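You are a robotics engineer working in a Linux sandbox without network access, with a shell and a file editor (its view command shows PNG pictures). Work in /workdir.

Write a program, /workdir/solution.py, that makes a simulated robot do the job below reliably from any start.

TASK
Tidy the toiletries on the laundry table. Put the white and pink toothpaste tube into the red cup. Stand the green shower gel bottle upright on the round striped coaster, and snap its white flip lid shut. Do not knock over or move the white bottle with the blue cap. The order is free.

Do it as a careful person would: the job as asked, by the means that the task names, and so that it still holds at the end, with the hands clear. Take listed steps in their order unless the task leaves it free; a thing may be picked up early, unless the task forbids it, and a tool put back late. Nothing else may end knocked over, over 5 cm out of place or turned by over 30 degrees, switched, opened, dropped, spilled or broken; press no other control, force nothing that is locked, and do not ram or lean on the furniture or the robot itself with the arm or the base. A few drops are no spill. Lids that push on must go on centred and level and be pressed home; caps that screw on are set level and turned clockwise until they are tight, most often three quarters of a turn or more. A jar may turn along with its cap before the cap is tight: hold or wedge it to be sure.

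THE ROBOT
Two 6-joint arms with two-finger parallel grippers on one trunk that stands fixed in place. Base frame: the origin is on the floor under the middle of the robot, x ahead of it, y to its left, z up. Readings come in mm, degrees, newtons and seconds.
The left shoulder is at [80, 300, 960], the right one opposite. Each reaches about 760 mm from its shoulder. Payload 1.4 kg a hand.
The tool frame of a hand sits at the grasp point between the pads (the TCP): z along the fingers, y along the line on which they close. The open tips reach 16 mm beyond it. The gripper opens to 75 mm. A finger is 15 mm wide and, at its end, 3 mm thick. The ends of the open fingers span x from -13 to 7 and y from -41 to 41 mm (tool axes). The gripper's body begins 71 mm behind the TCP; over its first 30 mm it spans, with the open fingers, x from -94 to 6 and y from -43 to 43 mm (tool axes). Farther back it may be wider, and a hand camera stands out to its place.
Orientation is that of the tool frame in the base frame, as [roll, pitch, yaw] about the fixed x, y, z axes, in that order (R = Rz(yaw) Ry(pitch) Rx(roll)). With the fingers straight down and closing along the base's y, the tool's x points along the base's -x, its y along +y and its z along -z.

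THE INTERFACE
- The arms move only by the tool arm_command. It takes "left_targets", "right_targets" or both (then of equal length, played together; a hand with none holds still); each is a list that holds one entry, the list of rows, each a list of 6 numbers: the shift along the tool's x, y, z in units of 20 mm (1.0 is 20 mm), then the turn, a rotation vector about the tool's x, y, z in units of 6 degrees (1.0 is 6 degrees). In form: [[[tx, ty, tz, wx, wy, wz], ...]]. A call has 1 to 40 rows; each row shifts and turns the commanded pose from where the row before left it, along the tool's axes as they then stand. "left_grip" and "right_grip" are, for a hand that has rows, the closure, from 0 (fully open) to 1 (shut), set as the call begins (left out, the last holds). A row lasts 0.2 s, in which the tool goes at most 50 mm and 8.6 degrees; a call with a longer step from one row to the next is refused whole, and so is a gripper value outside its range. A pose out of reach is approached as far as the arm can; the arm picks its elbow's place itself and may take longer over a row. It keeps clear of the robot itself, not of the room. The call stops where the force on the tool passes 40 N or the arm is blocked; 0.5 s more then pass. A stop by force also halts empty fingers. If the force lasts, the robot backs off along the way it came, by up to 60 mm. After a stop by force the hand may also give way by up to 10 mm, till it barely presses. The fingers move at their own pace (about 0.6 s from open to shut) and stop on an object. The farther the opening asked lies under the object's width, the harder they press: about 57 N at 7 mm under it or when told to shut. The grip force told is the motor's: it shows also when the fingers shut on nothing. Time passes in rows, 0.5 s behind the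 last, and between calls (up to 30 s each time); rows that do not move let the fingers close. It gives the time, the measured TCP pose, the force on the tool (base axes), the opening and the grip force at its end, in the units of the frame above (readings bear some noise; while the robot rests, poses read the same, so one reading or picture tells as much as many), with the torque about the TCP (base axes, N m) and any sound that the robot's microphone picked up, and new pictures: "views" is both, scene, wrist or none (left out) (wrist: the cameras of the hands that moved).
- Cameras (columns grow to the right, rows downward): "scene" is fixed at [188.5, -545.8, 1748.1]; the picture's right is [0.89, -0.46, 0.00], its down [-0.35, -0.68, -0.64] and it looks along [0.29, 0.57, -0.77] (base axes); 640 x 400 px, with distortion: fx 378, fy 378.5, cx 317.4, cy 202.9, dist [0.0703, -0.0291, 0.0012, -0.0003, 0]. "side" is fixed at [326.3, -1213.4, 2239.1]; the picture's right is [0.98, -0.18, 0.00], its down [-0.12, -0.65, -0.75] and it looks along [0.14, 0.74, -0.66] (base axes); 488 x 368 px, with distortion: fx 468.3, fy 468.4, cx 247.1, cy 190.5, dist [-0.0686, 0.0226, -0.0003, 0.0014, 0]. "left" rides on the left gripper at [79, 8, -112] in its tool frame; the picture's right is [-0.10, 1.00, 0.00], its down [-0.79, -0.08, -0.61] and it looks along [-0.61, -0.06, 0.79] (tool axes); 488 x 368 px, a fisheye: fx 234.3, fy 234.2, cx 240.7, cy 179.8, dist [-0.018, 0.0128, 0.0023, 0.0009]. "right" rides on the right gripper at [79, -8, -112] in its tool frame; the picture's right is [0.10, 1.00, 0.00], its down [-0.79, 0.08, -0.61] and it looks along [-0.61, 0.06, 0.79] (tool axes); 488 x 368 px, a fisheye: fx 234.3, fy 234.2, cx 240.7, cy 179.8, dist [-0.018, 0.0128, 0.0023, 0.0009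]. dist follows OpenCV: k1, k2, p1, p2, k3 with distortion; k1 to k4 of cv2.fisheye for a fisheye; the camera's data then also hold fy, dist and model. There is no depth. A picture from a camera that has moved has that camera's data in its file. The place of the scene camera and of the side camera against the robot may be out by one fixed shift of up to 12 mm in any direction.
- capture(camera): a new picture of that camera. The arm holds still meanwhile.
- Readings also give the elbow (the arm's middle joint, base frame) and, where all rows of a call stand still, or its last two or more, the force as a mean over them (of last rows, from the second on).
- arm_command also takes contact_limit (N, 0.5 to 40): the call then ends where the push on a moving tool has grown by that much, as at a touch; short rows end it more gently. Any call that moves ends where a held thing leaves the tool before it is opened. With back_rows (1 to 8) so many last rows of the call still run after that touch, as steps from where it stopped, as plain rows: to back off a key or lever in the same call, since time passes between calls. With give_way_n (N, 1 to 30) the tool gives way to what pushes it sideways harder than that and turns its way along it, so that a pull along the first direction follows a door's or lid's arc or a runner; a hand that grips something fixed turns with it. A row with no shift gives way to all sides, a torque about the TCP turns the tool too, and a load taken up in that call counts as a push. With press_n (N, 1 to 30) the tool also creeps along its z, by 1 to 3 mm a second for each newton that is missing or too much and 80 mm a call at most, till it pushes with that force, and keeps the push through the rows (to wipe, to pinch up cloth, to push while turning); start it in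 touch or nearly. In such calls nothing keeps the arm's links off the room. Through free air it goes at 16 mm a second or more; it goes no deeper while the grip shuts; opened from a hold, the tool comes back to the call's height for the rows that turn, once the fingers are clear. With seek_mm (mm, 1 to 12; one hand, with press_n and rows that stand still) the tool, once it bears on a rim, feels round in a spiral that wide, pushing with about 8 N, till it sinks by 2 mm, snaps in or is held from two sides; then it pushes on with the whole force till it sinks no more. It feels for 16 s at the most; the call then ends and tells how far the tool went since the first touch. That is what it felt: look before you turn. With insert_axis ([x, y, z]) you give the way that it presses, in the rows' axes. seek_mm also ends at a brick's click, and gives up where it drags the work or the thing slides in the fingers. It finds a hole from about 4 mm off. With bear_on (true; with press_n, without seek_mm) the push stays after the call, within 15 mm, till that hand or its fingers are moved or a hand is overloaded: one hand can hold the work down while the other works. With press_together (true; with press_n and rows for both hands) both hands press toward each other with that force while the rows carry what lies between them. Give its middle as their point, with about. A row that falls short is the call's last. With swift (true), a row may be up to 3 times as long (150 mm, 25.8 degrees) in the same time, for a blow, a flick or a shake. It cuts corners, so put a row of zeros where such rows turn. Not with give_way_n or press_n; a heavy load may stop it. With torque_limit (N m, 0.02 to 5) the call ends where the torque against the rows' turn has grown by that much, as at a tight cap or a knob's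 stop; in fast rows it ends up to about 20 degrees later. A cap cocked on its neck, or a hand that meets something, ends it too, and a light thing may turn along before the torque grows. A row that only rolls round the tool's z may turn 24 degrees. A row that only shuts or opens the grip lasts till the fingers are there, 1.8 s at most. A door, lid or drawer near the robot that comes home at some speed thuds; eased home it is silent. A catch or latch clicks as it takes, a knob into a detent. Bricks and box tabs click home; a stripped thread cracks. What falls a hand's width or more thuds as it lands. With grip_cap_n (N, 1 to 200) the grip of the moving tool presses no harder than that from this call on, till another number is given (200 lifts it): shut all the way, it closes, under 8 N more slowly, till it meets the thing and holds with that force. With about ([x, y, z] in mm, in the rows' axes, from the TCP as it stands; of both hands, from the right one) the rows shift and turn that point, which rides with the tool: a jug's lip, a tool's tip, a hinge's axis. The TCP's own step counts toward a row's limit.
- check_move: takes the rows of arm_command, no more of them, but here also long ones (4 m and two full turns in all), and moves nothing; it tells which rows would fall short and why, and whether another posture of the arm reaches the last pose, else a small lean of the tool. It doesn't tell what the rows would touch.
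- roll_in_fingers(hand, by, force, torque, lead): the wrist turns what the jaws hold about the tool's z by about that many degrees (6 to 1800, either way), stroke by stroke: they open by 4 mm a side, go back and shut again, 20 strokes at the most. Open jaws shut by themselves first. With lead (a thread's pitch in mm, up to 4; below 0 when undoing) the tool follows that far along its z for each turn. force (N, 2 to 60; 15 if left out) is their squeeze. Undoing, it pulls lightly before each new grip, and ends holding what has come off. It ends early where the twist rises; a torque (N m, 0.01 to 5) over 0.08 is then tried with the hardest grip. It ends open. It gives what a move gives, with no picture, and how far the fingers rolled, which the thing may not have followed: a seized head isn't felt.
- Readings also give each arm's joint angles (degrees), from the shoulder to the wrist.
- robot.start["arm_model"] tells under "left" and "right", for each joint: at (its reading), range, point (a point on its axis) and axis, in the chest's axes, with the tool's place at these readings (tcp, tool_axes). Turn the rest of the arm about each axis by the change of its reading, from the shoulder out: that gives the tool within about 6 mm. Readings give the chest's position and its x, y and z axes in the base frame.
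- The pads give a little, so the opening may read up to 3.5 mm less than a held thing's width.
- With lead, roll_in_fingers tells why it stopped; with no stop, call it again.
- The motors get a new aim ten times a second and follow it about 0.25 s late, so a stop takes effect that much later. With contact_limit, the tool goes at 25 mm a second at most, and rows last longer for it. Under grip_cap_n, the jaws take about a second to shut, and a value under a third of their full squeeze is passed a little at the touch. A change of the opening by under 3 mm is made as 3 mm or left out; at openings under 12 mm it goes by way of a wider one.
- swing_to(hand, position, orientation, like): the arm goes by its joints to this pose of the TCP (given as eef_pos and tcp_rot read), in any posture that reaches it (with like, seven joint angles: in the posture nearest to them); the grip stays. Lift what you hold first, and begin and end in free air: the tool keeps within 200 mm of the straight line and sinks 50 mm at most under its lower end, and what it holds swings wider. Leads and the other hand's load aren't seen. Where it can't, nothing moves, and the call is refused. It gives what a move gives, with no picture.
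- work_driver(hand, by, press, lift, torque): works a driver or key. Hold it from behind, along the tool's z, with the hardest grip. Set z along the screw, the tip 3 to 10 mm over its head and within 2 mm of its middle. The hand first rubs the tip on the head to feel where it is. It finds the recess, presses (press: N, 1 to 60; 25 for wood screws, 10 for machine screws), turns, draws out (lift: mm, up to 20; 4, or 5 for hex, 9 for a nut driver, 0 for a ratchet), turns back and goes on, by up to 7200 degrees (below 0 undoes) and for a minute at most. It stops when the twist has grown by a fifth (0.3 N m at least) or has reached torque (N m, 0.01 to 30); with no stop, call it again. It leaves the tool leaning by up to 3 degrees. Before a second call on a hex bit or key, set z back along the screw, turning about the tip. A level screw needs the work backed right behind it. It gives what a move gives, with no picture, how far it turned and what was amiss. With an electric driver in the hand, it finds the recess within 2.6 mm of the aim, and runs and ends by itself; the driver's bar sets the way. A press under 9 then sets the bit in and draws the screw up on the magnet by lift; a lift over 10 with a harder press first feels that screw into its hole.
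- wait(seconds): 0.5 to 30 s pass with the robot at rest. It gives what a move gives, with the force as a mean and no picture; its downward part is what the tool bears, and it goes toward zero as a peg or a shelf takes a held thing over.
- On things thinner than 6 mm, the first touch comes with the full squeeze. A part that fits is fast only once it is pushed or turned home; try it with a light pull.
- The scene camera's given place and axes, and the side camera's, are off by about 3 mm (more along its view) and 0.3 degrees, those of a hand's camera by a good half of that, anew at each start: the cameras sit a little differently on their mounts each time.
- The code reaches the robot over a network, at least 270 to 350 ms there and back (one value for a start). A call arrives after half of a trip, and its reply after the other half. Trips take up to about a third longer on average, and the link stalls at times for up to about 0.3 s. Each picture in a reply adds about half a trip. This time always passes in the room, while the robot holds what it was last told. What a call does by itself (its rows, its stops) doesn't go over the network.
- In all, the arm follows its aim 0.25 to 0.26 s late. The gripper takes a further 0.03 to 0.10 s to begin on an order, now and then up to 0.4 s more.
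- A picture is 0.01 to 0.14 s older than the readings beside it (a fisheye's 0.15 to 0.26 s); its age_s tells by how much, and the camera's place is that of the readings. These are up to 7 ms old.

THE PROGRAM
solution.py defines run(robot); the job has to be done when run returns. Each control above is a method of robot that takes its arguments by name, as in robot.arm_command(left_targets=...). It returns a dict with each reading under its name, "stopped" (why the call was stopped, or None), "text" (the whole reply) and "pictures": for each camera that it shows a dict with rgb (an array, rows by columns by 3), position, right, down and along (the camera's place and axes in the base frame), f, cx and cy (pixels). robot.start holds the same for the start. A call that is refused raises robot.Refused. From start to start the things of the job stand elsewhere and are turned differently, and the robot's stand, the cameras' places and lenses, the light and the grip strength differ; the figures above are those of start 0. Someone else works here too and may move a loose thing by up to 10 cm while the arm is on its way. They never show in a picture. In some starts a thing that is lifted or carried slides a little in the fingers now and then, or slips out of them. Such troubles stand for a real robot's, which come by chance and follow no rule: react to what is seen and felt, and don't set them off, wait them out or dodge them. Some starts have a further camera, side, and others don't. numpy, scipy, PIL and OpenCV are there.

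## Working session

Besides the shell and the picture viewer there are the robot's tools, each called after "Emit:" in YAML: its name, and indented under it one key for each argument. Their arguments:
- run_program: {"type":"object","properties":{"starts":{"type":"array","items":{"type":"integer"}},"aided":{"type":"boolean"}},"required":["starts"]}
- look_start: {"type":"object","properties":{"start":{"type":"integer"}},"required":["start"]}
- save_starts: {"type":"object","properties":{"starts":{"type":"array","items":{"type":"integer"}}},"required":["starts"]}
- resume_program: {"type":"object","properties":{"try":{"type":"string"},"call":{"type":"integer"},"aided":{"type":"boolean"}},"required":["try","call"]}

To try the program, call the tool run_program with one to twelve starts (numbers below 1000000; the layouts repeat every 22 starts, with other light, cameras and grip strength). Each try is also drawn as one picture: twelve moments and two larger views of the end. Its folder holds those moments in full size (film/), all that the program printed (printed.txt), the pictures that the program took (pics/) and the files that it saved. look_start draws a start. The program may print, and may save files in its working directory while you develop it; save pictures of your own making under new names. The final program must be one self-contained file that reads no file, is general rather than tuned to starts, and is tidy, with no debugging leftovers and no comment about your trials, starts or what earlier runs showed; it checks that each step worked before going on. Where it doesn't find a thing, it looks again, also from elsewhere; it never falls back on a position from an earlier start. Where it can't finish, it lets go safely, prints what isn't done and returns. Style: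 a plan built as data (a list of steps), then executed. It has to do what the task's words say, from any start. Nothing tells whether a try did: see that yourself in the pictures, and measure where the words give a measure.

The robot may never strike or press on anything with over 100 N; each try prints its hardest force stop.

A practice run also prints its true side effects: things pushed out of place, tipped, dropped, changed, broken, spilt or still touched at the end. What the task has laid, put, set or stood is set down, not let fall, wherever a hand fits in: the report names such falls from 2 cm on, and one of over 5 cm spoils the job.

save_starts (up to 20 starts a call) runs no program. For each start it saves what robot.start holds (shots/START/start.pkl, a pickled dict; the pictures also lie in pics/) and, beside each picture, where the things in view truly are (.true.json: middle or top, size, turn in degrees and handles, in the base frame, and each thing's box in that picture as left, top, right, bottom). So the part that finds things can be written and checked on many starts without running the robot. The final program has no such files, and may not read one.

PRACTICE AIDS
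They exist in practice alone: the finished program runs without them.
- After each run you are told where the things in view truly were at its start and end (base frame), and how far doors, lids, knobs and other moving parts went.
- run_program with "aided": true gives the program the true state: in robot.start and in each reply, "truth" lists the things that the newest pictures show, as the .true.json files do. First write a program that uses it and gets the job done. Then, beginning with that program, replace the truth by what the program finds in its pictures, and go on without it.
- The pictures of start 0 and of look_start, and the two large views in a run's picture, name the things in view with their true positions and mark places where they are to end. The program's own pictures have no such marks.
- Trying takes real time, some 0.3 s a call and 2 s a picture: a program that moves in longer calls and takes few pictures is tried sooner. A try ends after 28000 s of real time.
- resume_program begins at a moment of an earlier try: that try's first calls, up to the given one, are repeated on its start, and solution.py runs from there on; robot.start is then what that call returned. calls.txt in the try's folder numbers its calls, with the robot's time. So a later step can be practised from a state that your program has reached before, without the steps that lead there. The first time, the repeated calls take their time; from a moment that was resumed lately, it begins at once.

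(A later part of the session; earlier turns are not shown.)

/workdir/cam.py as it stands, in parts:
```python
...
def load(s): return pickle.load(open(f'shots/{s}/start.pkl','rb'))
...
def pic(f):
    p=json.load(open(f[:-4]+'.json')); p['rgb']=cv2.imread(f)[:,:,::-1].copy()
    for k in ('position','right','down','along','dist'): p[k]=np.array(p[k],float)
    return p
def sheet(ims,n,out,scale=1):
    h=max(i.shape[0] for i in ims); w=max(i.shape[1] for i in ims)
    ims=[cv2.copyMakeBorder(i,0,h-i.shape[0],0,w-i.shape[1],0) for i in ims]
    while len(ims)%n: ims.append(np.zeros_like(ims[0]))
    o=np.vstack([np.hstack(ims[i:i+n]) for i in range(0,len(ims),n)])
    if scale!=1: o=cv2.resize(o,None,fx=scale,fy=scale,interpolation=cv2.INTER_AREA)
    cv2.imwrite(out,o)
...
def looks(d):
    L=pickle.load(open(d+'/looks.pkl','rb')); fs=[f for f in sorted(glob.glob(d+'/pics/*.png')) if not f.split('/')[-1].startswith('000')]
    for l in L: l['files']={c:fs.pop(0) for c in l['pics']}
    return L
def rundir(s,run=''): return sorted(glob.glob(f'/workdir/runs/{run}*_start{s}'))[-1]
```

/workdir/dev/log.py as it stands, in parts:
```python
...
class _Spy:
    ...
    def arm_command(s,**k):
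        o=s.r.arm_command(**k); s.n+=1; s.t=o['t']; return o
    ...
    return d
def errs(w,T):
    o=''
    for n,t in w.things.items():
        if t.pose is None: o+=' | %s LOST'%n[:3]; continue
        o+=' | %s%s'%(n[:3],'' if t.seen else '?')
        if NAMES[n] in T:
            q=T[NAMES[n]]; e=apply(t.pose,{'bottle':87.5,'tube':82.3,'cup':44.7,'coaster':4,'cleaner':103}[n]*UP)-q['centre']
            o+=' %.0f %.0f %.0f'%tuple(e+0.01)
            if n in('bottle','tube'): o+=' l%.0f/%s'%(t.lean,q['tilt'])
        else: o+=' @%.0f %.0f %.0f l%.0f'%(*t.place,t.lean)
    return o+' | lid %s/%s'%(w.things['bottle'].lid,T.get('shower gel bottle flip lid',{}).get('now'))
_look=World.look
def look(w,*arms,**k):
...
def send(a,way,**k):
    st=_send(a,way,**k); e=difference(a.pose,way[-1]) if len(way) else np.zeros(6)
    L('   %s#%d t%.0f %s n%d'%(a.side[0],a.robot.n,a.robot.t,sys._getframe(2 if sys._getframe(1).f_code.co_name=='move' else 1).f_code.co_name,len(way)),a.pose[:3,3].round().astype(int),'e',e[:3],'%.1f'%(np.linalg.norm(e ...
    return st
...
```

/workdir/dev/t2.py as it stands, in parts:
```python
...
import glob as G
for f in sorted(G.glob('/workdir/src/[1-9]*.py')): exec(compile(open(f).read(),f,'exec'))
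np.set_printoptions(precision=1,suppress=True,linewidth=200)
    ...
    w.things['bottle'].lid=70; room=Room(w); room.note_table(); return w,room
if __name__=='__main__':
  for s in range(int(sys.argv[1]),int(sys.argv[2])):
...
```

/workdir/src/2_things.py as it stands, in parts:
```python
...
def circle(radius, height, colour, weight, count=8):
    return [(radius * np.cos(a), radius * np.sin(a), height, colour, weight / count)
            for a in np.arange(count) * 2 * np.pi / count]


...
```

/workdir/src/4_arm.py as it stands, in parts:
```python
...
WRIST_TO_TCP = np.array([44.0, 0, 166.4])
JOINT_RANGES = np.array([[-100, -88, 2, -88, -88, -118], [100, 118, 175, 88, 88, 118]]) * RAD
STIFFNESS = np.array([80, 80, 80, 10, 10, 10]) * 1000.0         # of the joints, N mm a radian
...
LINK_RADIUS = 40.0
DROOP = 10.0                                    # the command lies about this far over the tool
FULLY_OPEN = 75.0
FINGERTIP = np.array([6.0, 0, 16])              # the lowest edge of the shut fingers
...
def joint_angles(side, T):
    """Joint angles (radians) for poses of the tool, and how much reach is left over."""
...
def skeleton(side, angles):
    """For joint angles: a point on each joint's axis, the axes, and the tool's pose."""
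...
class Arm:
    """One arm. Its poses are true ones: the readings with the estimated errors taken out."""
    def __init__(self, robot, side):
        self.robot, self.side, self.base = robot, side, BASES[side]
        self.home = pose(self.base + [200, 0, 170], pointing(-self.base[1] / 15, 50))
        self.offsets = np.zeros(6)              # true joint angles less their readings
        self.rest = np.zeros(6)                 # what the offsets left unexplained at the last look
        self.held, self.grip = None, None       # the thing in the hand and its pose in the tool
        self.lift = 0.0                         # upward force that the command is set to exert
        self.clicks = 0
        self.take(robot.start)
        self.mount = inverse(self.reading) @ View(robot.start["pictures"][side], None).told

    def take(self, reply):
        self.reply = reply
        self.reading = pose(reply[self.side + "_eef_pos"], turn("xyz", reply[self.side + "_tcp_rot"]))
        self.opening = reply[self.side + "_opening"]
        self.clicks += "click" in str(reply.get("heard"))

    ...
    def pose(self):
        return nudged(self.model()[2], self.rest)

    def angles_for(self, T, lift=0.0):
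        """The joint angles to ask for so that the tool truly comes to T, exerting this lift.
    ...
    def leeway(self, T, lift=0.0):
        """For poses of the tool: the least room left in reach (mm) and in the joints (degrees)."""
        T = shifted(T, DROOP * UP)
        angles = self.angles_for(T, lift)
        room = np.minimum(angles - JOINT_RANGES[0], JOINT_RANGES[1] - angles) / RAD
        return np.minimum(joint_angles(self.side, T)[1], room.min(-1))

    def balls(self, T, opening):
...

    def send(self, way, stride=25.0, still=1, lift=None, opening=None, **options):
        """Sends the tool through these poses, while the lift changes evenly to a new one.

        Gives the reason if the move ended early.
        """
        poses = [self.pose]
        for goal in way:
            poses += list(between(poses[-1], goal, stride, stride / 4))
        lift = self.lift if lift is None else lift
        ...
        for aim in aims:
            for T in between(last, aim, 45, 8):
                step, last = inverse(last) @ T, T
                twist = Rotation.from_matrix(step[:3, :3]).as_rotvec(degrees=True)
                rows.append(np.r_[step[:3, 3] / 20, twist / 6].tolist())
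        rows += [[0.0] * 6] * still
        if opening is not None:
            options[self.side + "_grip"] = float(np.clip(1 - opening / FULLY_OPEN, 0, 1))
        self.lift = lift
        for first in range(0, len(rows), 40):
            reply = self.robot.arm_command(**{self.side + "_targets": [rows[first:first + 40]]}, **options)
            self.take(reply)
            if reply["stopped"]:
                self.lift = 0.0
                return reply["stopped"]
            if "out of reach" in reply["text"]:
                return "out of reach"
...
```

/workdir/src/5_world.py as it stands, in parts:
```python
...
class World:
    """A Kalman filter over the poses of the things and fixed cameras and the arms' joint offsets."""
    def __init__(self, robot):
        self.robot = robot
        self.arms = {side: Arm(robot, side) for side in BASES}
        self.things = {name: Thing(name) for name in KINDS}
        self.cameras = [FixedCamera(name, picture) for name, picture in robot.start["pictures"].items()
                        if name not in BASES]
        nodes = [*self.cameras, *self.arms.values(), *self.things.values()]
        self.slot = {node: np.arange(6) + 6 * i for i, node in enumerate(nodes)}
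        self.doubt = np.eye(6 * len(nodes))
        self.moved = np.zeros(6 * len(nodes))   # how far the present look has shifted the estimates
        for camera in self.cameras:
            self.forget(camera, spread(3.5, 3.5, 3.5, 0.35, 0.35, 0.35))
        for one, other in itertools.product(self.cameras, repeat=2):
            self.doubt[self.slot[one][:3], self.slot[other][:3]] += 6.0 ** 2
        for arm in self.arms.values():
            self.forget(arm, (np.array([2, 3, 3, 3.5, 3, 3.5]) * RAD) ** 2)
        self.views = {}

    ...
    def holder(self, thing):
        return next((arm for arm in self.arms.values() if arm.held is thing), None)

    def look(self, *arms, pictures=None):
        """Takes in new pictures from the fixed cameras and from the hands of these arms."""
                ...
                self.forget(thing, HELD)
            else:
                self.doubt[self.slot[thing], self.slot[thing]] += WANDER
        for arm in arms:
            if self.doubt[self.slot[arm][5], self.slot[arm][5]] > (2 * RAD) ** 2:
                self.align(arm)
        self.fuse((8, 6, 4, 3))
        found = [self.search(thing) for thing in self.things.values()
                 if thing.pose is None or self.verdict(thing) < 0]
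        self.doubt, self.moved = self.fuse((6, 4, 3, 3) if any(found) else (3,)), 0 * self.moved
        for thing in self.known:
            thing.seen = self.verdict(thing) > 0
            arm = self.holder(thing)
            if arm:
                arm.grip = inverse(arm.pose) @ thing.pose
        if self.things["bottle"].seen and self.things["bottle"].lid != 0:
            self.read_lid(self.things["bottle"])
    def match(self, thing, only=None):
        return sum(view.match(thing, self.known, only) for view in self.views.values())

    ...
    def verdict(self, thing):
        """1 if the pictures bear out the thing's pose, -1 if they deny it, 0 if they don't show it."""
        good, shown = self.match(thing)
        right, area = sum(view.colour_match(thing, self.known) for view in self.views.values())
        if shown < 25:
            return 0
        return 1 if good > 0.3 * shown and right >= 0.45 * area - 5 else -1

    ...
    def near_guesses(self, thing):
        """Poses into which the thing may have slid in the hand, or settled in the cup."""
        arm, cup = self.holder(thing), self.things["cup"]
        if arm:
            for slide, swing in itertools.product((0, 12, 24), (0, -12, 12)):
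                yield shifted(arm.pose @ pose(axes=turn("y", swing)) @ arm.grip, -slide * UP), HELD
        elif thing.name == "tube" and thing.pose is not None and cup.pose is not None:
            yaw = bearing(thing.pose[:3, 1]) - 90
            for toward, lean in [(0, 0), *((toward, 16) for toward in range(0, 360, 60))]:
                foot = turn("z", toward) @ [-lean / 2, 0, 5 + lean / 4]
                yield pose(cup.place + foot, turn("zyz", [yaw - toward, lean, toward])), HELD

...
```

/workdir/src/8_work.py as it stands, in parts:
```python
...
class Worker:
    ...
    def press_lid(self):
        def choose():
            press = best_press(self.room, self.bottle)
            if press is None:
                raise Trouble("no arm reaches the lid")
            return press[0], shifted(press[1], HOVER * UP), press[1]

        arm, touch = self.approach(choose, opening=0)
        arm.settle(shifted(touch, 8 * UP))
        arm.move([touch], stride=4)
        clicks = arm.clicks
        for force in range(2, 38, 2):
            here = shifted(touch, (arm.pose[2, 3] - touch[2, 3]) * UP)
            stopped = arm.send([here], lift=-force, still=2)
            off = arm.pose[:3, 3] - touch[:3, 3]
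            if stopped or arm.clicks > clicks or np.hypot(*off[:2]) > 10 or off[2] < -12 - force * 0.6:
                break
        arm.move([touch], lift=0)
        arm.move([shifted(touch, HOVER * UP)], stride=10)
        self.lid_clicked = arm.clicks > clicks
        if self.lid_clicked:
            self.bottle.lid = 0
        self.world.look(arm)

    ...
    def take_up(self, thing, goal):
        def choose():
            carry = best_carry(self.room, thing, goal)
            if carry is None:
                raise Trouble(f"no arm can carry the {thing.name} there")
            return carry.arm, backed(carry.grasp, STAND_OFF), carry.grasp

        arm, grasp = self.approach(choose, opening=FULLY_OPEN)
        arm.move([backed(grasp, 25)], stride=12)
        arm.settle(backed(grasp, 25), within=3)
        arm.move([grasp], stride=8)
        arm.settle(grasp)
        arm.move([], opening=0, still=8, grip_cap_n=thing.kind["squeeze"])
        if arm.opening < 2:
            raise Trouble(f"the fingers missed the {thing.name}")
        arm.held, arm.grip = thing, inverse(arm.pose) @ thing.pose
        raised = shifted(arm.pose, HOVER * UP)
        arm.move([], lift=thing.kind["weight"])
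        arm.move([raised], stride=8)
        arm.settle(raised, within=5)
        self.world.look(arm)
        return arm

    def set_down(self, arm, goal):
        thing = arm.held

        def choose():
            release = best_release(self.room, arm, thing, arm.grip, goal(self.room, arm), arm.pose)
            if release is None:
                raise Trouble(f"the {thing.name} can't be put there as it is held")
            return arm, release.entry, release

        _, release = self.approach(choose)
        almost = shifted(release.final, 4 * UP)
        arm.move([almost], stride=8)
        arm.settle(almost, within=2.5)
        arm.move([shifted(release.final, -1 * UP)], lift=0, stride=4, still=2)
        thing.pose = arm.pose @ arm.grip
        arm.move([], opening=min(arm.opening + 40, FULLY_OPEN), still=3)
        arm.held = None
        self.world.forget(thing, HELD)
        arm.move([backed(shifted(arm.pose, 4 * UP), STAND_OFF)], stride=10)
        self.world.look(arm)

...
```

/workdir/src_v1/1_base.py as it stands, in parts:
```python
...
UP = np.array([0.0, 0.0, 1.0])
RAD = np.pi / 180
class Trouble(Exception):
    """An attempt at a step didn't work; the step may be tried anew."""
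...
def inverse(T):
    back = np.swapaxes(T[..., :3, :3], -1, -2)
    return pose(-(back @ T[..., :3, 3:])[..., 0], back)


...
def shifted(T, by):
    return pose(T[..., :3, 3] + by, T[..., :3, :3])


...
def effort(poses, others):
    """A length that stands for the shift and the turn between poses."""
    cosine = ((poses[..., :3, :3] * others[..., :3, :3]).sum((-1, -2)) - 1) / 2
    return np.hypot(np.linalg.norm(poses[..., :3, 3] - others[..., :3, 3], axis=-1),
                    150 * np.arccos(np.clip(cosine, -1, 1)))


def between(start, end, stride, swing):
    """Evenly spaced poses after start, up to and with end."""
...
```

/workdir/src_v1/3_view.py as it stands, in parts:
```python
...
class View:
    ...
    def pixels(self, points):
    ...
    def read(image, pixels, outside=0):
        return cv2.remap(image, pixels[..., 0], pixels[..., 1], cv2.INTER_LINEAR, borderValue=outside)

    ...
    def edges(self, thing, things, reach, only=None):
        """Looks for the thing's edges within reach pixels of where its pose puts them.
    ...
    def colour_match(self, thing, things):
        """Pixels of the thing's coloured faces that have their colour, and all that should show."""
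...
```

Emit:
run_program:
  starts: [3,8]
  aided: true

```text
start 3: the program ran to its end; ended at 237 s after 113 calls; force stops 0; side effects: none; picture: runs/016_start3/film.png
truly, at the start (base frame, mm): toothpaste tube middle [663.0, -235.0, 982.0], turned 101.0 degrees; glazed cup middle [619.0, -54.0, 945.0], turned -95.0 degrees; shower gel bottle middle [501.0, 92.0, 988.0], turned 121.0 degrees; beaded coaster middle [584.0, 270.0, 904.0], turned 179.0 degrees; shower gel bottle flip lid middle [487.0, 84.0, 1097.0], turned to 70.0 degrees (shut 0.0, open 150.0); cream cleaner middle [757.0, 251.0, 1003.0], turned 174.0 degrees; laundry table right drawer middle [616.0, -323.0, 798.0], slid to 0.0 (shut 0.0, open 270.0); laundry table left drawer middle [616.0, 182.0, 798.0], slid to 0.0 (shut 0.0, open 270.0); spray bottle middle [550.0, -590.0, 1035.0], turned -90.0 degrees; spray bottle trigger middle [550.0, -553.0, 1125.0], turned to -0.0 degrees (shut 0.0, open 20.0); cream cleaner flip lid middle [757.0, 251.0, 1110.0], turned to -0.0 degrees (shut 0.0, open 150.0)
truly, at the end (base frame, mm): toothpaste tube middle [663.0, -235.0, 982.0], turned 101.0 degrees; glazed cup middle [619.0, -54.0, 945.0], turned -95.0 degrees; shower gel bottle middle [501.0, 92.0, 988.0], turned 121.0 degrees; beaded coaster middle [584.0, 270.0, 904.0], turned 179.0 degrees; shower gel bottle flip lid middle [487.0, 84.0, 1097.0], turned to 70.0 degrees (shut 0.0, open 150.0); cream cleaner middle [757.0, 251.0, 1003.0], turned 174.0 degrees; spray bottle trigger middle [550.0, -553.0, 1125.0], turned to -0.0 degrees (shut 0.0, open 20.0); buttons drawer middle [944.0, -383.0, 1384.0], slid to 0.0 (shut 0.0, open 122.0); iron heat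 dial middle [850.0, -465.0, 979.0], turned to 0.0 degrees (shut 0.0, open 270.0); spray bottle middle [550.0, -590.0, 1035.0], turned -90.0 degrees; patches drawer middle [944.0, -383.0, 1456.0], slid to 0.0 (shut 0.0, open 122.0); laundry table right drawer middle [616.0, -323.0, 798.0], slid to 0.0 (shut 0.0, open 270.0); iron middle [850.0, -450.0, 976.0], turned -90.0 degrees; hooks drawer middle [944.0, -495.0, 1384.0], slid to 0.0 (shut 0.0, open 122.0); fuse box cover middle [530.0, 484.0, 1357.0], turned to -0.0 degrees (shut 0.0, open 100.0)
truly, parts that move: shower gel bottle flip lid turns from 0 (shut) to 150 (open) degrees: 70 at the start, 70 to 70 on the way, 70 at the end; laundry table right drawer slides from 0 (shut) to 270 (open) mm: 0 at the start, 0 to 0 on the way, 0 at the end; laundry table left drawer slides from 0 (shut) to 270 (open) mm: 0 at the start, 0 to 0 on the way, 0 at the end; spray bottle trigger turns from 0 (shut) to 20 (open) degrees: -0 at the start, -0 to -0 on the way, -0 at the end; cream cleaner flip lid turns from 0 (shut) to 150 (open) degrees: -0 at the start, -0 to -0 on the way, -0 at the end; fuse box cover turns from 0 (shut) to 100 (open) degrees: -0 at the start, -0 to -0 on the way, -0 at the end; iron heat dial turns from 0 (shut) to 270 (open) degrees: 0 at the start, 0 to 0 on the way, 0 at the end; buttons drawer slides from 0 (shut) to 122 (open) mm: 0 at the start, 0 to 0 on the way, 0 at the end
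reset stopped in row 1 (left hand): the force on the tool changed by as much as was asked; the commanded pose now lies on the row's line, as far along as the tool got [ 38.3   1.1 -18.2]
reset stopped in row 1 (right hand): the force on the tool changed by as much as was asked; the commanded pose now lies on the row's line, as far along as the tool got [ 40.1  -0.9 -19.6]
far right hand out of reach, approached as far as the arm can: row 4 (row 4: the arm is stretched; short by 20.0 mm and 0.0 degrees) [-186.6    0.8   21.2]
  reading [ 683.4 -239.2 1241.2] [ 5.8 42.9 20.9 33.3 -0.9  0.3]
  back [ 682.4 -239.4 1208.5] [ 5.8 38.7 33.1 29.9 -0.8  0.3] 
  back [ 669.5 -240.7 1221. ] [ 5.8 33.8 39.5 27.2 -0.8  0.3] 
  back [ 661.7 -241.7 1216.2] [ 5.8 30.6 45.1 25.4 -0.9  0.3] 
[-0.8 -3.1  2.1 -0.  -0.   0. ]
roll right hand out of reach, approached as far as the arm can: row 21 (row 21: joint 6 at its end (1 is at the shoulder); short by 1.0 mm and 7.0 degrees) [ 2.1 -2.8  3.6]
  reading [ 622.1 -242.8 1223.6] [  0.5  12.   85.9   1.8   4.7 117.3]
  back [ 620.9 -242.1 1220. ] [  0.4  11.9  86.5   1.6   4.9 114.8] 
  back [ 620.5 -242.1 1218.3] [  0.3  11.9  86.4   1.6   5.  111.7] 
  back [ 620.1 -241.4 1220.9] [  0.3  11.9  85.6   1.9   5.  108.8] 
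[-3.3 -2.  10.9  0.  -0.  -0. ]

start 8: the program ran to its end; ended at 234 s after 113 calls; force stops 0; side effects: none; picture: runs/016_start8/film.png
truly, at the start (base frame, mm): toothpaste tube middle [678.0, -21.0, 982.0], turned -162.0 degrees; glazed cup middle [681.0, 76.0, 945.0], turned 8.0 degrees; shower gel bottle middle [542.0, 308.0, 988.0], turned 85.0 degrees; beaded coaster middle [664.0, 255.0, 904.0], turned -117.0 degrees; shower gel bottle flip lid middle [526.0, 309.0, 1097.0], turned to 70.0 degrees (shut 0.0, open 150.0); cream cleaner middle [915.0, 176.0, 1003.0], turned -47.0 degrees; laundry table right drawer middle [566.0, -323.0, 798.0], slid to 0.0 (shut 0.0, open 270.0); laundry table left drawer middle [566.0, 182.0, 798.0], slid to 0.0 (shut 0.0, open 270.0); spray bottle middle [500.0, -590.0, 1035.0], turned -90.0 degrees
truly, at the end (base frame, mm): toothpaste tube middle [678.0, -21.0, 982.0], turned -162.0 degrees; glazed cup middle [681.0, 76.0, 945.0], turned 8.0 degrees; shower gel bottle middle [542.0, 308.0, 988.0], turned 85.0 degrees; beaded coaster middle [664.0, 255.0, 904.0], turned -117.0 degrees; shower gel bottle flip lid middle [526.0, 309.0, 1097.0], turned to 70.0 degrees (shut 0.0, open 150.0); cream cleaner middle [915.0, 176.0, 1003.0], turned -47.0 degrees; buttons drawer middle [894.0, -383.0, 1384.0], slid to 0.0 (shut 0.0, open 122.0); patches drawer middle [894.0, -383.0, 1456.0], slid to 0.0 (shut 0.0, open 122.0); iron heat dial middle [800.0, -465.0, 979.0], turned to 0.0 degrees (shut 0.0, open 270.0); hooks drawer middle [894.0, -495.0, 1384.0], slid to 0.0 (shut 0.0, open 122.0); fuse box main breaker middle [364.0, 500.0, 1381.0], turned to 28.0 degrees (shut -28.0,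 open 28.0); fuse box cover middle [480.0, 484.0, 1357.0], turned to -0.0 degrees (shut 0.0, open 100.0); iron middle [800.0, -450.0, 976.0], turned -90.0 degrees; fuses drawer middle [894.0, -383.0, 1528.0], slid to 0.0 (shut 0.0, open 122.0); spray bottle middle [500.0, -590.0, 1035.0], turned -90.0 degrees; cord drawer middle [894.0, -495.0, 1456.0], slid to 0.0 (shut 0.0, open 122.0)
truly, parts that move: shower gel bottle flip lid turns from 0 (shut) to 150 (open) degrees: 70 at the start, 70 to 70 on the way, 70 at the end; laundry table right drawer slides from 0 (shut) to 270 (open) mm: 0 at the start, 0 to 0 on the way, 0 at the end; laundry table left drawer slides from 0 (shut) to 270 (open) mm: 0 at the start, 0 to 0 on the way, 0 at the end; fuse box main breaker turns from -28 (shut) to 28 (open) degrees: 28 at the start, 28 to 28 on the way, 28 at the end; fuse box cover turns from 0 (shut) to 100 (open) degrees: -0 at the start, -0 to -0 on the way, -0 at the end; cream cleaner flip lid turns from 0 (shut) to 150 (open) degrees: -0 at the start, -0 to -0 on the way, -0 at the end; iron heat dial turns from 0 (shut) to 270 (open) degrees: 0 at the start, 0 to 0 on the way, 0 at the end; buttons drawer slides from 0 (shut) to 122 (open) mm: 0 at the start, 0 to 0 on the way, 0 at the end
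reset stopped in row 1 (left hand): the force on the tool changed by as much as was asked; the commanded pose now lies on the row's line, as far along as the tool got [ 40.6   0.3 -18.3]
reset stopped in row 1 (right hand): the force on the tool changed by as much as was asked; the commanded pose now lies on the row's line, as far along as the tool got [ 39.6  -1.3 -19.3]
far right hand out of reach, approached as far as the arm can: row 4 (row 4: the arm is stretched; short by 20.0 mm and 0.0 degrees) [-174.4    2.5  -23. ]
  reading [ 695.6 -237.5 1197. ] [ 5.8 46.4 20.8 35.4 -0.9  0.3]
  back [ 679.5 -239.4 1226.3] [ 5.8 37.3 33.6 28.  -0.7  0.3] 
  back [ 676.6 -239.8 1209.8] [ 5.8 34.7 40.3 25.7 -0.9  0.3] 
  back [ 663.7 -241.1 1218.7] [ 5.8 30.8 45.  24.5 -0.9  0.3] 
[ 1.  -3.1  2.6  0.   0.   0. ]
roll right hand out of reach, approached as far as the arm can: row 21 (row 21: joint 6 at its end (1 is at the shoulder); short by 1.0 mm and 7.0 degrees) [ 1.  -2.7  0.9]
  reading [ 621.  -242.7 1220.9] [  0.4  11.9  86.2   2.3   4.9 117.4]
  back [ 620.9 -242.5 1219.7] [  0.4  11.9  86.1   2.3   4.9 115.1] 
  back [ 620.1 -241.9 1217.5] [  0.3  11.9  86.1   2.4   5.  111.9] 
  back [ 619.5 -241.7 1221. ] [  0.3  11.9  84.8   3.6   5.  109. ] 
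[-3.1 -0.5  7.4 -0.  -0.  -0. ]
```

```bash
cd /workdir && cat > dev/s1.py <<'E'
import pickle,numpy as np
np.set_printoptions(precision=2,suppress=True,linewidth=200)
R=np.pi/180
for s in (3,8):
  L=pickle.load(open(f'runs/016_start{s}/servo.pkl','rb'))
  for side in ('left','right'):
    print(s,side)
    for ph in ('A','B'):
        S=[l for l in L if l['side']==side and l['tag'][0]==ph]
        lag=np.array([l['q1']-l['r1'] for l in S])/R; dq=np.array([l['q1']-l['q0'] for l in S])/R; dr=np.array([l['r1']-l['r0'] for l in S])/R
        o=''
        for j in range(6):
            up,dn=lag[dr[:,j]>0.3,j],lag[dr[:,j]<-0.3,j]
            o+=' | %5.2f±%.2f %5.2f±%.2f'%(up.mean(),up.std(),dn.mean(),dn.std())
        print('  ',ph,o)
L=pickle.load(open(f'runs/016_start3/servo.pkl','rb'))
for l in L[:22]: print(l['tag'],l['still'],'dq',(l['q1']-l['q0'])/R,'lag',(l['q1']-l['r1'])/R,'e',l['e'][:3].round(0))
E
python3 dev/s1.py
```

```text
3 left
   A  |  0.02±0.16 -0.32±0.18 |  0.23±0.33 -0.51±0.26 |  0.51±0.45 -0.41±0.50 |  0.09±0.41 -0.44±0.17 |  0.53±0.31  0.10±0.22 |  0.23±0.21 -0.17±0.10
   B  |  0.24±0.17 -0.10±0.14 | -0.07±0.20 -0.70±0.42 |  0.50±0.32 -0.20±0.33 |  0.51±0.22 -0.33±0.35 |  0.13±0.16 -0.43±0.25 |  0.26±0.19 -0.26±0.15
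3 right
   A  |  0.22±0.21 -0.13±0.21 |  0.27±0.28 -0.29±0.40 |  0.07±0.34 -0.31±0.49 |  0.36±0.39 -0.45±0.45 |  0.21±0.30 -0.21±0.19 |  0.20±0.14 -0.08±0.15
   B  | -0.35±0.27 -0.51±0.38 |  0.62±0.25 -0.09±0.14 |  0.14±0.27 -0.91±0.48 |  0.38±0.21 -0.41±0.36 |  0.58±0.21  0.49±0.37 | -0.04±0.23 -0.20±0.16
8 left
   A  |  0.03±0.24 -0.50±0.23 |  0.15±0.14 -0.44±0.34 |  0.39±0.42 -0.43±0.27 |  0.37±0.20 -0.32±0.29 |  0.64±0.35 -0.11±0.32 |  0.17±0.17 -0.29±0.22
   B  |  0.15±0.27 -0.37±0.29 |  0.47±0.24 -0.14±0.30 | -0.02±0.36 -0.76±0.30 |  0.59±0.16 -0.45±0.37 |  0.35±0.34 -0.45±0.35 |  0.40±0.15 -0.20±0.18
8 right
   A  |  0.28±0.17 -0.18±0.26 |  0.29±0.14 -0.49±0.47 |  0.44±0.68 -0.42±0.40 |  0.50±0.46 -0.53±0.45 |  0.36±0.42 -0.32±0.20 |  0.36±0.10 -0.35±0.33
   B  |  0.07±0.14 -0.42±0.14 |  0.35±0.14 -0.28±0.38 |  0.12±0.26 -0.85±0.14 |  0.68±0.34 -0.19±0.18 |  0.63±0.18 -0.34±0.18 |  0.32±0.19 -0.24±0.21
first 1 dq [  0.27 -50.24 -14.69  25.23   0.4   -0.23] lag [ 0.56 -0.15 -0.62  0.27 -0.3   0.36] e [ 1. -1. -3.]
A 1 dq [-21.78   1.23  17.88 -48.93 -19.13   6.87] lag [-0.29  0.09  0.2  -0.26 -0.11  0.33] e [-0.  2.  1.]
As 1 dq [ 2.72 -0.98  1.29  0.6  -2.49  1.01] lag [ 0.15 -0.5   0.    0.25 -0.12  0.52] e [ 2. -2. -2.]
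As 1 dq [-2.63 -1.35  2.09 -1.46  2.46 -0.63] lag [ 0.05 -0.44  0.35 -0.55 -0.08 -0.12] e [ 1. -0. -2.]
A 1 dq [ 3.16 -0.65 -4.31  7.7   0.75  0.43] lag [-0.14 -0.7  -0.29  0.35  0.5   0.14] e [ 3. -2. -4.]
As 5 dq [ 1.77  1.26 -4.21  3.39 -1.29 -0.51] lag [ 0.29  0.   -0.14  0.37  0.01 -0.22] e [ 0. -2.  0.]
As 5 dq [ 0.2   1.68 -1.5   1.16  0.95  0.1 ] lag [ 0.25 -0.09 -0.03  0.11  0.31 -0.05] e [-0. -2. -0.]
A 1 dq [ -7.72  41.26 -10.79 -52.3   49.74  -8.86] lag [-0.31  0.94 -1.37 -0.08  0.56 -0.04] e [-3.  3. -2.]
As 1 dq [-0.14 -2.74  3.54 -1.64 -0.21  0.76] lag [-0.2  -0.74  0.15 -0.61  0.19  0.4 ] e [ 3.  0. -8.]
As 1 dq [-1.27  0.59 -4.18  3.87  1.11 -0.45] lag [-0.29 -0.19 -0.97  0.55  0.42  0.  ] e [ 2.  1. -8.]
A 1 dq [  5.81 -26.71   4.31  53.3  -62.44  19.81] lag [-0.24 -0.43  0.58 -0.48  0.23 -0.12] e [1. 1. 0.]
As 5 dq [ 1.71  0.23  0.62  0.09 -1.04  2.55] lag [ 0.02 -0.38  1.3  -0.68  0.22  0.02] e [-0. -1.  5.]
As 5 dq [ 0.58  3.36 -7.03  3.75 -0.54  0.74] lag [ 0.32  0.27 -0.23  0.51 -0.24  0.57] e [-1. -2.  1.]
A 1 dq [ -1.97  -0.31   9.41 -28.35  69.76 -31.24] lag [-0.18  0.11 -0.05 -0.37  0.43 -0.28] e [-1.  1. -1.]
As 1 dq [ 1.47 -3.34  5.01 -1.64 -2.8   0.3 ] lag [ 0.05 -0.55  0.48 -0.48  0.11 -0.12] e [ 2. -1. -2.]
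As 1 dq [-0.86  1.24 -1.42  0.57  1.19 -0.5 ] lag [-0.37  0.15 -0.25 -0.13  0.32 -0.01] e [-0.  2. -1.]
A 1 dq [ -6.45 -25.48  23.15   6.93 -52.3   15.5 ] lag [-0.16 -0.06  0.16  0.49 -0.02  0.43] e [ 1. -0.  3.]
As 5 dq [ 3.72  0.43  0.13 -0.71 -4.15  0.8 ] lag [ 0.2   0.06  0.27 -0.24 -0.2   0.1 ] e [-1. -0.  1.]
As 5 dq [-0.77 -3.37  3.08 -0.71  0.76 -0.65] lag [-0.38 -0.9   1.02 -0.58  0.46 -0.19] e [ 2. -0.  1.]
A 1 dq [-13.28  34.13 -34.22   2.49  58.22 -19.8 ] lag [-0.48  0.69 -0.77  0.26  0.9  -0.2 ] e [-1.  2. -0.]
As 1 dq [-1.86  5.61 -8.51  3.85  1.93 -0.99] lag [-0.38 -0.    0.35 -0.2   0.63 -0.28] e [1. 1. 1.]
As 1 dq [ 1.09 -0.69  1.61 -1.47 -1.75 -0.24] lag [-0.08 -0.6   0.58 -0.5   0.53 -0.5 ] e [ 2. -2. -2.]
```

```bash
cd /workdir
python3 - <<'E'
def sub(f,a,b):
    s=open(f).read(); assert s.count(a)==1,(f,a,s.count(a)); open(f,'w').write(s.replace(a,b))
f='src/4_arm.py'
s=open(f).read()
s=s.replace('[-100, -88, 2, -88, -88, -118], [100, 118, 175, 88, 88, 118]','[-100, -88, 21.5, -87.5, -87.5, -117], [100, 118, 175, 87.5, 87.5, 117]')
s=s.replace('''DROOP = 10.0                                    # the command lies about this far over the tool
''','''FRICTION = 0.3 * RAD                            # a joint stops about this short of its command
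''')
s=s.replace('''        T = shifted(T, DROOP * UP)
        angles = self.angles_for(T, lift)
        room = np.minimum(angles - JOINT_RANGES[0], JOINT_RANGES[1] - angles) / RAD
        return np.minimum(joint_angles(self.side, T)[1], room.min(-1))
''','''        angles = self.angles_for(T, lift)
        room = np.minimum(angles - JOINT_RANGES[0], JOINT_RANGES[1] - angles) / RAD
        return np.minimum(joint_angles(self.side, T)[1], room.min(-1))
''')
s=s.replace('''        self.take(robot.start)
''','''        self.take(robot.start)
        self.command = self.reading             # the pose that the arm was last told to take
        self.trim = np.zeros(6)                 # what that was given on top, against friction
''')
a=s.index('    def send(self'); 
s=s[:a]+'''    def send(self, way, stride=25.0, lift=None, trim=None, **options):
        """Sends the tool through these poses, while the lift changes evenly to a new one.

        Gives the reason if the move ended early.
        """
        poses = [self.pose]
        for goal in way:
            poses += list(between(poses[-1], goal, stride, stride / 4))
        lift = self.lift if lift is None else lift
        poses += [poses[-1]] * (int(abs(lift - self.lift) / 2) + 2 - len(poses))
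        lifts = np.linspace(self.lift, lift, len(poses))[:, None]
        angles = self.angles_for(np.array(poses), lifts)
        if trim is None:
            trim = np.clip(angles[-1] - angles[max(len(angles) - 3, 0)], -FRICTION, FRICTION)
        self.lift, self.trim = lift, trim
        return self.play(skeleton(self.side, np.clip(angles[1:] + trim, *JOINT_RANGES))[2], **options)

    def play(self, aims, still=1, opening=None, **options):
        """Leads the command through these poses, in rows; gives the reason if that ended early."""
        poses = [self.command]
        for aim in aims:
            poses += list(between(poses[-1], aim, 45, 8))
        poses = np.array(poses + [poses[-1]] * still)
        steps = inverse(poses[:-1]) @ poses[1:]
        twists = Rotation.from_matrix(steps[:, :3, :3]).as_rotvec(degrees=True)
        rows = np.c_[steps[:, :3, 3] / 20, twists / 6].round(6).tolist()
        if opening is not None:
            options[self.side + "_grip"] = float(np.clip(1 - opening / FULLY_OPEN, 0, 1))
        for first in range(0, len(rows), 40):
            reply = self.robot.arm_command(**{self.side + "_targets": [rows[first:first + 40]]}, **options)
            self.take(reply)
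            if reply["stopped"]:
                self.command, self.lift = self.reading, 0.0
                return reply["stopped"]
            if "out of reach" in reply["text"]:
                self.command = skeleton(self.side, self.angles_for(self.pose, self.lift))[2]
                return "a pose is out of reach"
        self.command = poses[-1]
        return None

    def move(self, way, **options):
        stopped = self.send(way, **options)
        if stopped:
            raise Trouble(f"the {self.side} arm stopped: {stopped}")

    def settle(self, goal, within=2.0):
        """Takes out what friction has left between the tool, in free air, and its goal."""
        for _ in range(3):
            if effort(self.pose, goal) > within:
                lag = self.angles_for(goal) - self.angles_for(self.pose)
                told = joint_angles(self.side, self.command)[0] - self.angles_for(goal, self.lift)
                self.move([goal], trim=np.clip(told + 0.8 * lag, -4 * FRICTION, 4 * FRICTION))

    def fingers(self, opening, **options):
        """Opens or shuts the fingers while the arm stands still."""
        self.play([], still=5, opening=opening, **options)


'''
s=s.replace('''        self.trim = np.zeros(6)                 # what that was given on top, against friction
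''','').replace('self.lift, self.trim = lift, trim','self.lift = lift')
open(f,'w').write(s)

f='src/8_work.py'
sub(f,'''        arm.settle(shifted(touch, 8 * UP))
        arm.move([touch], stride=4)
        clicks = arm.clicks
        for force in range(2, 38, 2):
            here = shifted(touch, (arm.pose[2, 3] - touch[2, 3]) * UP)
            stopped = arm.send([here], lift=-force, still=2)
''','''        arm.move([shifted(touch, 8 * UP)], stride=8)
        arm.settle(shifted(touch, 8 * UP))
        arm.move([touch], stride=4)
        clicks = arm.clicks
        for force in np.arange(3, 42, 2.5):
            stopped = arm.send([touch], lift=-force, still=2)
''')
sub(f,'arm.move([], opening=0, still=8, grip_cap_n=thing.kind["squeeze"])','arm.fingers(0, grip_cap_n=thing.kind["squeeze"])')
sub(f,'''        arm.move([], lift=thing.kind["weight"])
        arm.move([raised], stride=8)
        arm.settle(raised, within=5)
''','''        arm.move([raised], lift=thing.kind["weight"], stride=6)
''')
sub(f,'''        almost = shifted(release.final, 4 * UP)
        arm.move([almost], stride=8)
        arm.settle(almost, within=2.5)
        arm.move([shifted(release.final, -1 * UP)], lift=0, stride=4, still=2)
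        thing.pose = arm.pose @ arm.grip
        arm.move([], opening=min(arm.opening + 40, FULLY_OPEN), still=3)
''','''        almost = shifted(release.final, 8 * UP)
        arm.move([almost], stride=8)
        arm.settle(almost, within=3)
        arm.move([shifted(release.final, -2 * UP)], lift=0, stride=4, still=2)
        thing.pose = arm.pose @ arm.grip
        arm.move([], trim=np.zeros(6))
        arm.fingers(min(arm.opening + 40, FULLY_OPEN))
''')
f='src/5_world.py'
sub(f,'if thing.pose is None or self.verdict(thing) < 0]','if thing.pose is None or self.holder(thing) or self.verdict(thing) < 0]')
sub(f,'itertools.product((0, 12, 24), (0, -12, 12))','itertools.product((0, 12, 24, 36), (0, -12, 12))')
sub('dev/log.py',"'e',e[:3],","'e',e[:3].round(),")
sub('dev/log.py',"'lift',a.lift,","'lift %.0f'%a.lift,")
E
cat > dev/replay.py <<'E'
# replay.py RUNDIR|START [look numbers]: re-runs looks from their snapshots with the present code
import sys,time; sys.path[:0]=['/workdir']
from cam import *
import glob as G, copy
for f in sorted(G.glob('/workdir/src/[1-9]*.py')): exec(compile(open(f).read(),f,'exec'))
exec(open('/workdir/dev/xlib.py').read())
src=open('/workdir/dev/log.py').read(); exec(src[src.index('def errs'):src.index('_look=World')])
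class R0:
    def __init__(s,d): s.start=d
def restore(d,l,drop=()):
    st={'pictures':{c:pic(f'{d}/pics/000_{c}.png') for c in ('scene','side','left','right') if G.glob(f'{d}/pics/000_{c}.png')}}
    for a in ('left','right'): st.update({a+'_eef_pos':[300,0,900],a+'_tcp_rot':[0,0,0],a+'_opening':75})
    w=World(R0(st)); b=l['before']; w.doubt=b['doubt'].copy()
    for c in w.cameras: c.pose=b['cams'][c.name].copy()
    for n,t in w.things.items(): vars(t).update(copy.deepcopy(b['things'][n]))
    for n,a in w.arms.items():
        vars(a).update(copy.deepcopy(b['arms'][n])); a.held=a.held and w.things[a.held]
    w.cameras=[c for c in w.cameras if c.name not in drop]
    return w
def relook(d,l,drop=()):
    w=restore(d,l,drop); w.look(*[w.arms[a] for a in l['arms']],pictures={c:pic(f) for c,f in l['files'].items()}); return w
def overlay(w,out,k=2):
    ims=[]
    for v in w.views.values():
        im=cv2.resize(np.ascontiguousarray(v.lens['rgb'][:,:,::-1]),None,fx=k,fy=k,interpolation=cv2.INTER_CUBIC)
        for t in w.known:
            P,o,off,sure,ln=v.edges(t,w.known,3)
            if len(P):
                for (x,y),su,of in zip(v.pixels(P),sure,off): cv2.circle(im,(int((x+.5)*k),int((y+.5)*k)),1,(0,255,0) if su>.3 and abs(of)<1.5 else (0,0,255),-1)
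        ims.append(im)
    if out: sheet(ims,2,out)
    return ims
if __name__=='__main__':
    d=sys.argv[1] if '/' in sys.argv[1] else rundir(sys.argv[1]); L=looks(d)
    for k in [int(a) for a in sys.argv[2:] if a.isdigit()] or range(len(L)):
        t0=time.process_time(); w=relook(d,L[k],['side'] if 'x' in sys.argv else ()); print(k,''.join(a[0] for a in L[k]['arms']),'%.1fs'%(time.process_time()-t0),errs(w,L[k]['truth']))
        if 'v' in sys.argv: overlay(w,'/workdir/viz/o.png',1.4)
        if 'm' in sys.argv:
            for t in w.known: print('    ',t.name,[(*(int(x) for x in v.match(t,w.known)),*(int(x) for x in v.colour_match(t,w.known))) for v in w.views.values()])
E
export OPENBLAS_NUM_THREADS=1; ./mk.sh dev/log.py; python3 dev/replay.py runs/015_start7 14 15 16 17 m; python3 dev/replay.py runs/015_start8 13 14 m; python3 dev/replay.py runs/014_start1 9; python3 dev/replay.py runs/014_start2 16 17
```

```text
14 r 1.4s  | cup -10 7 -0 | cle -12 7 -0 | bot -13 4 -0 l0/0 | coa -13 5 0 | tub -10 2 1 l0/1 | lid 0/-0.0
     cup [(80, 171, 1479, 1689), (66, 133, 700, 823), (80, 130, 1935, 2000)]
     cleaner [(65, 70, 367, 373), (49, 51, 189, 195), (8, 13, 9, 14)]
     bottle [(176, 304, 715, 770), (83, 186, 313, 364), (189, 322, 1050, 1149)]
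     coaster [(118, 125, 312, 469), (72, 85, 79, 225), (72, 97, 0, 0)]
     tube [(27, 138, 20, 78), (41, 119, 62, 93), (365, 705, 3060, 3165)]
15 r 1.3s  | cup -7 8 -0 | cle -9 8 -0 | bot -12 5 0 l0/0 | coa -12 6 0 | tub -7 5 19 l8/7 | lid 0/-0.0
     cup [(36, 137, 647, 980), (48, 118, 322, 545), (0, 0, 0, 0)]
     cleaner [(64, 70, 366, 373), (49, 51, 189, 195), (1, 76, 83, 657)]
     bottle [(177, 303, 716, 769), (84, 185, 305, 356), (0, 0, 0, 0)]
     coaster [(117, 125, 320, 469), (72, 85, 82, 224), (0, 0, 0, 0)]
     tube [(13, 152, 59, 104), (17, 129, 59, 108), (376, 700, 3189, 3190)]
16 r 2.6s  | cup? 26 15 -9 | cle -9 9 -0 | bot -12 6 0 l0/0 | coa -12 6 0 | tub? 54 18 18 l10/31 | lid 0/-0.0
     cup [(3, 131, 460, 1075), (0, 109, 247, 398), (0, 349, 7593, 10372)]
     cleaner [(64, 70, 367, 373), (49, 51, 189, 195), (2, 34, 8, 218)]
     bottle [(175, 304, 716, 769), (84, 185, 304, 355), (1, 9, 0, 0)]
     coaster [(118, 125, 324, 467), (72, 85, 78, 225), (0, 0, 0, 0)]
     tube [(6, 101, 0, 23), (3, 83, 0, 29), (34, 229, 0, 0)]
17 lr 3.9s  | cup? 64 29 5 | cle -10 9 -0 | bot -12 7 0 l0/0 | coa -12 7 0 | tub -7 6 1 l98/96 | lid 0/-0.0
     cup [(0, 171, 276, 1689), (0, 133, 0, 823), (0, 87, 2, 470), (1, 95, 156, 559)]
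     cleaner [(64, 70, 366, 373), (49, 51, 189, 195), (26, 40, 66, 92), (18, 32, 44, 61)]
     bottle [(171, 304, 723, 772), (88, 194, 310, 357), (145, 391, 1037, 1212), (146, 234, 517, 557)]
     coaster [(119, 128, 306, 468), (72, 85, 79, 225), (80, 101, 107, 244), (49, 68, 43, 111)]
     tube [(125, 272, 297, 408), (57, 179, 81, 194), (35, 145, 53, 91), (63, 167, 116, 146)]
13 l 1.9s  | cup? 7 -1 -0 | cle 7 1 -0 | bot 7 0 -0 l0/0 | coa? 7 1 -0 | tub? 1 -1 20 l2/1 | lid 0/-0.0
     cup [(12, 58, 37, 408), (14, 38, 97, 208), (39, 177, 4066, 5302)]
     cleaner [(44, 46, 153, 160), (15, 24, 21, 45), (36, 48, 222, 244)]
     bottle [(110, 212, 335, 402), (13, 128, 16, 151), (0, 0, 0, 0)]
     coaster [(14, 50, 16, 178), (4, 39, 55, 56), (0, 0, 0, 0)]
     tube [(23, 166, 23, 78), (8, 107, 0, 31), (17, 459, 202, 1534)]
14 l 1.7s  | cup? 7 -0 -0 | cle 8 1 -0 | bot 7 0 -0 l0/0 | coa 7 1 -0 | tub? 1 -4 14 l1/3 | lid 0/-0.0
     cup [(43, 81, 471, 664), (19, 35, 88, 168), (13, 197, 3211, 4327)]
     cleaner [(44, 46, 153, 160), (15, 24, 21, 45), (33, 44, 175, 204)]
     bottle [(108, 214, 317, 368), (21, 127, 30, 145), (80, 172, 810, 915)]
     coaster [(44, 72, 165, 206), (10, 35, 44, 56), (0, 0, 0, 0)]
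     tube [(42, 165, 42, 76), (6, 108, 0, 32), (17, 424, 177, 952)]
9 l 2.1s  | cup -9 8 -0 | cle -9 9 -0 | bot -10 6 -0 l6/7 | coa -9 8 -0 | tub -8 8 0 l0/0 | lid 0/-0.0
16 r 2.7s  | cup -1 4 -0 | cle -2 4 -0 | bot -2 3 -1 l0/0 | coa -2 3 0 | tub -2 4 -1 l1/0 | lid 0/-0.0
17 lr 4.4s  | cup -1 4 -1 | cle -2 4 -1 | bot -2 3 -6 l0/0 | coa -2 3 -0 | tub -3 1 -1 l3/0 | lid 0/-0.0
```

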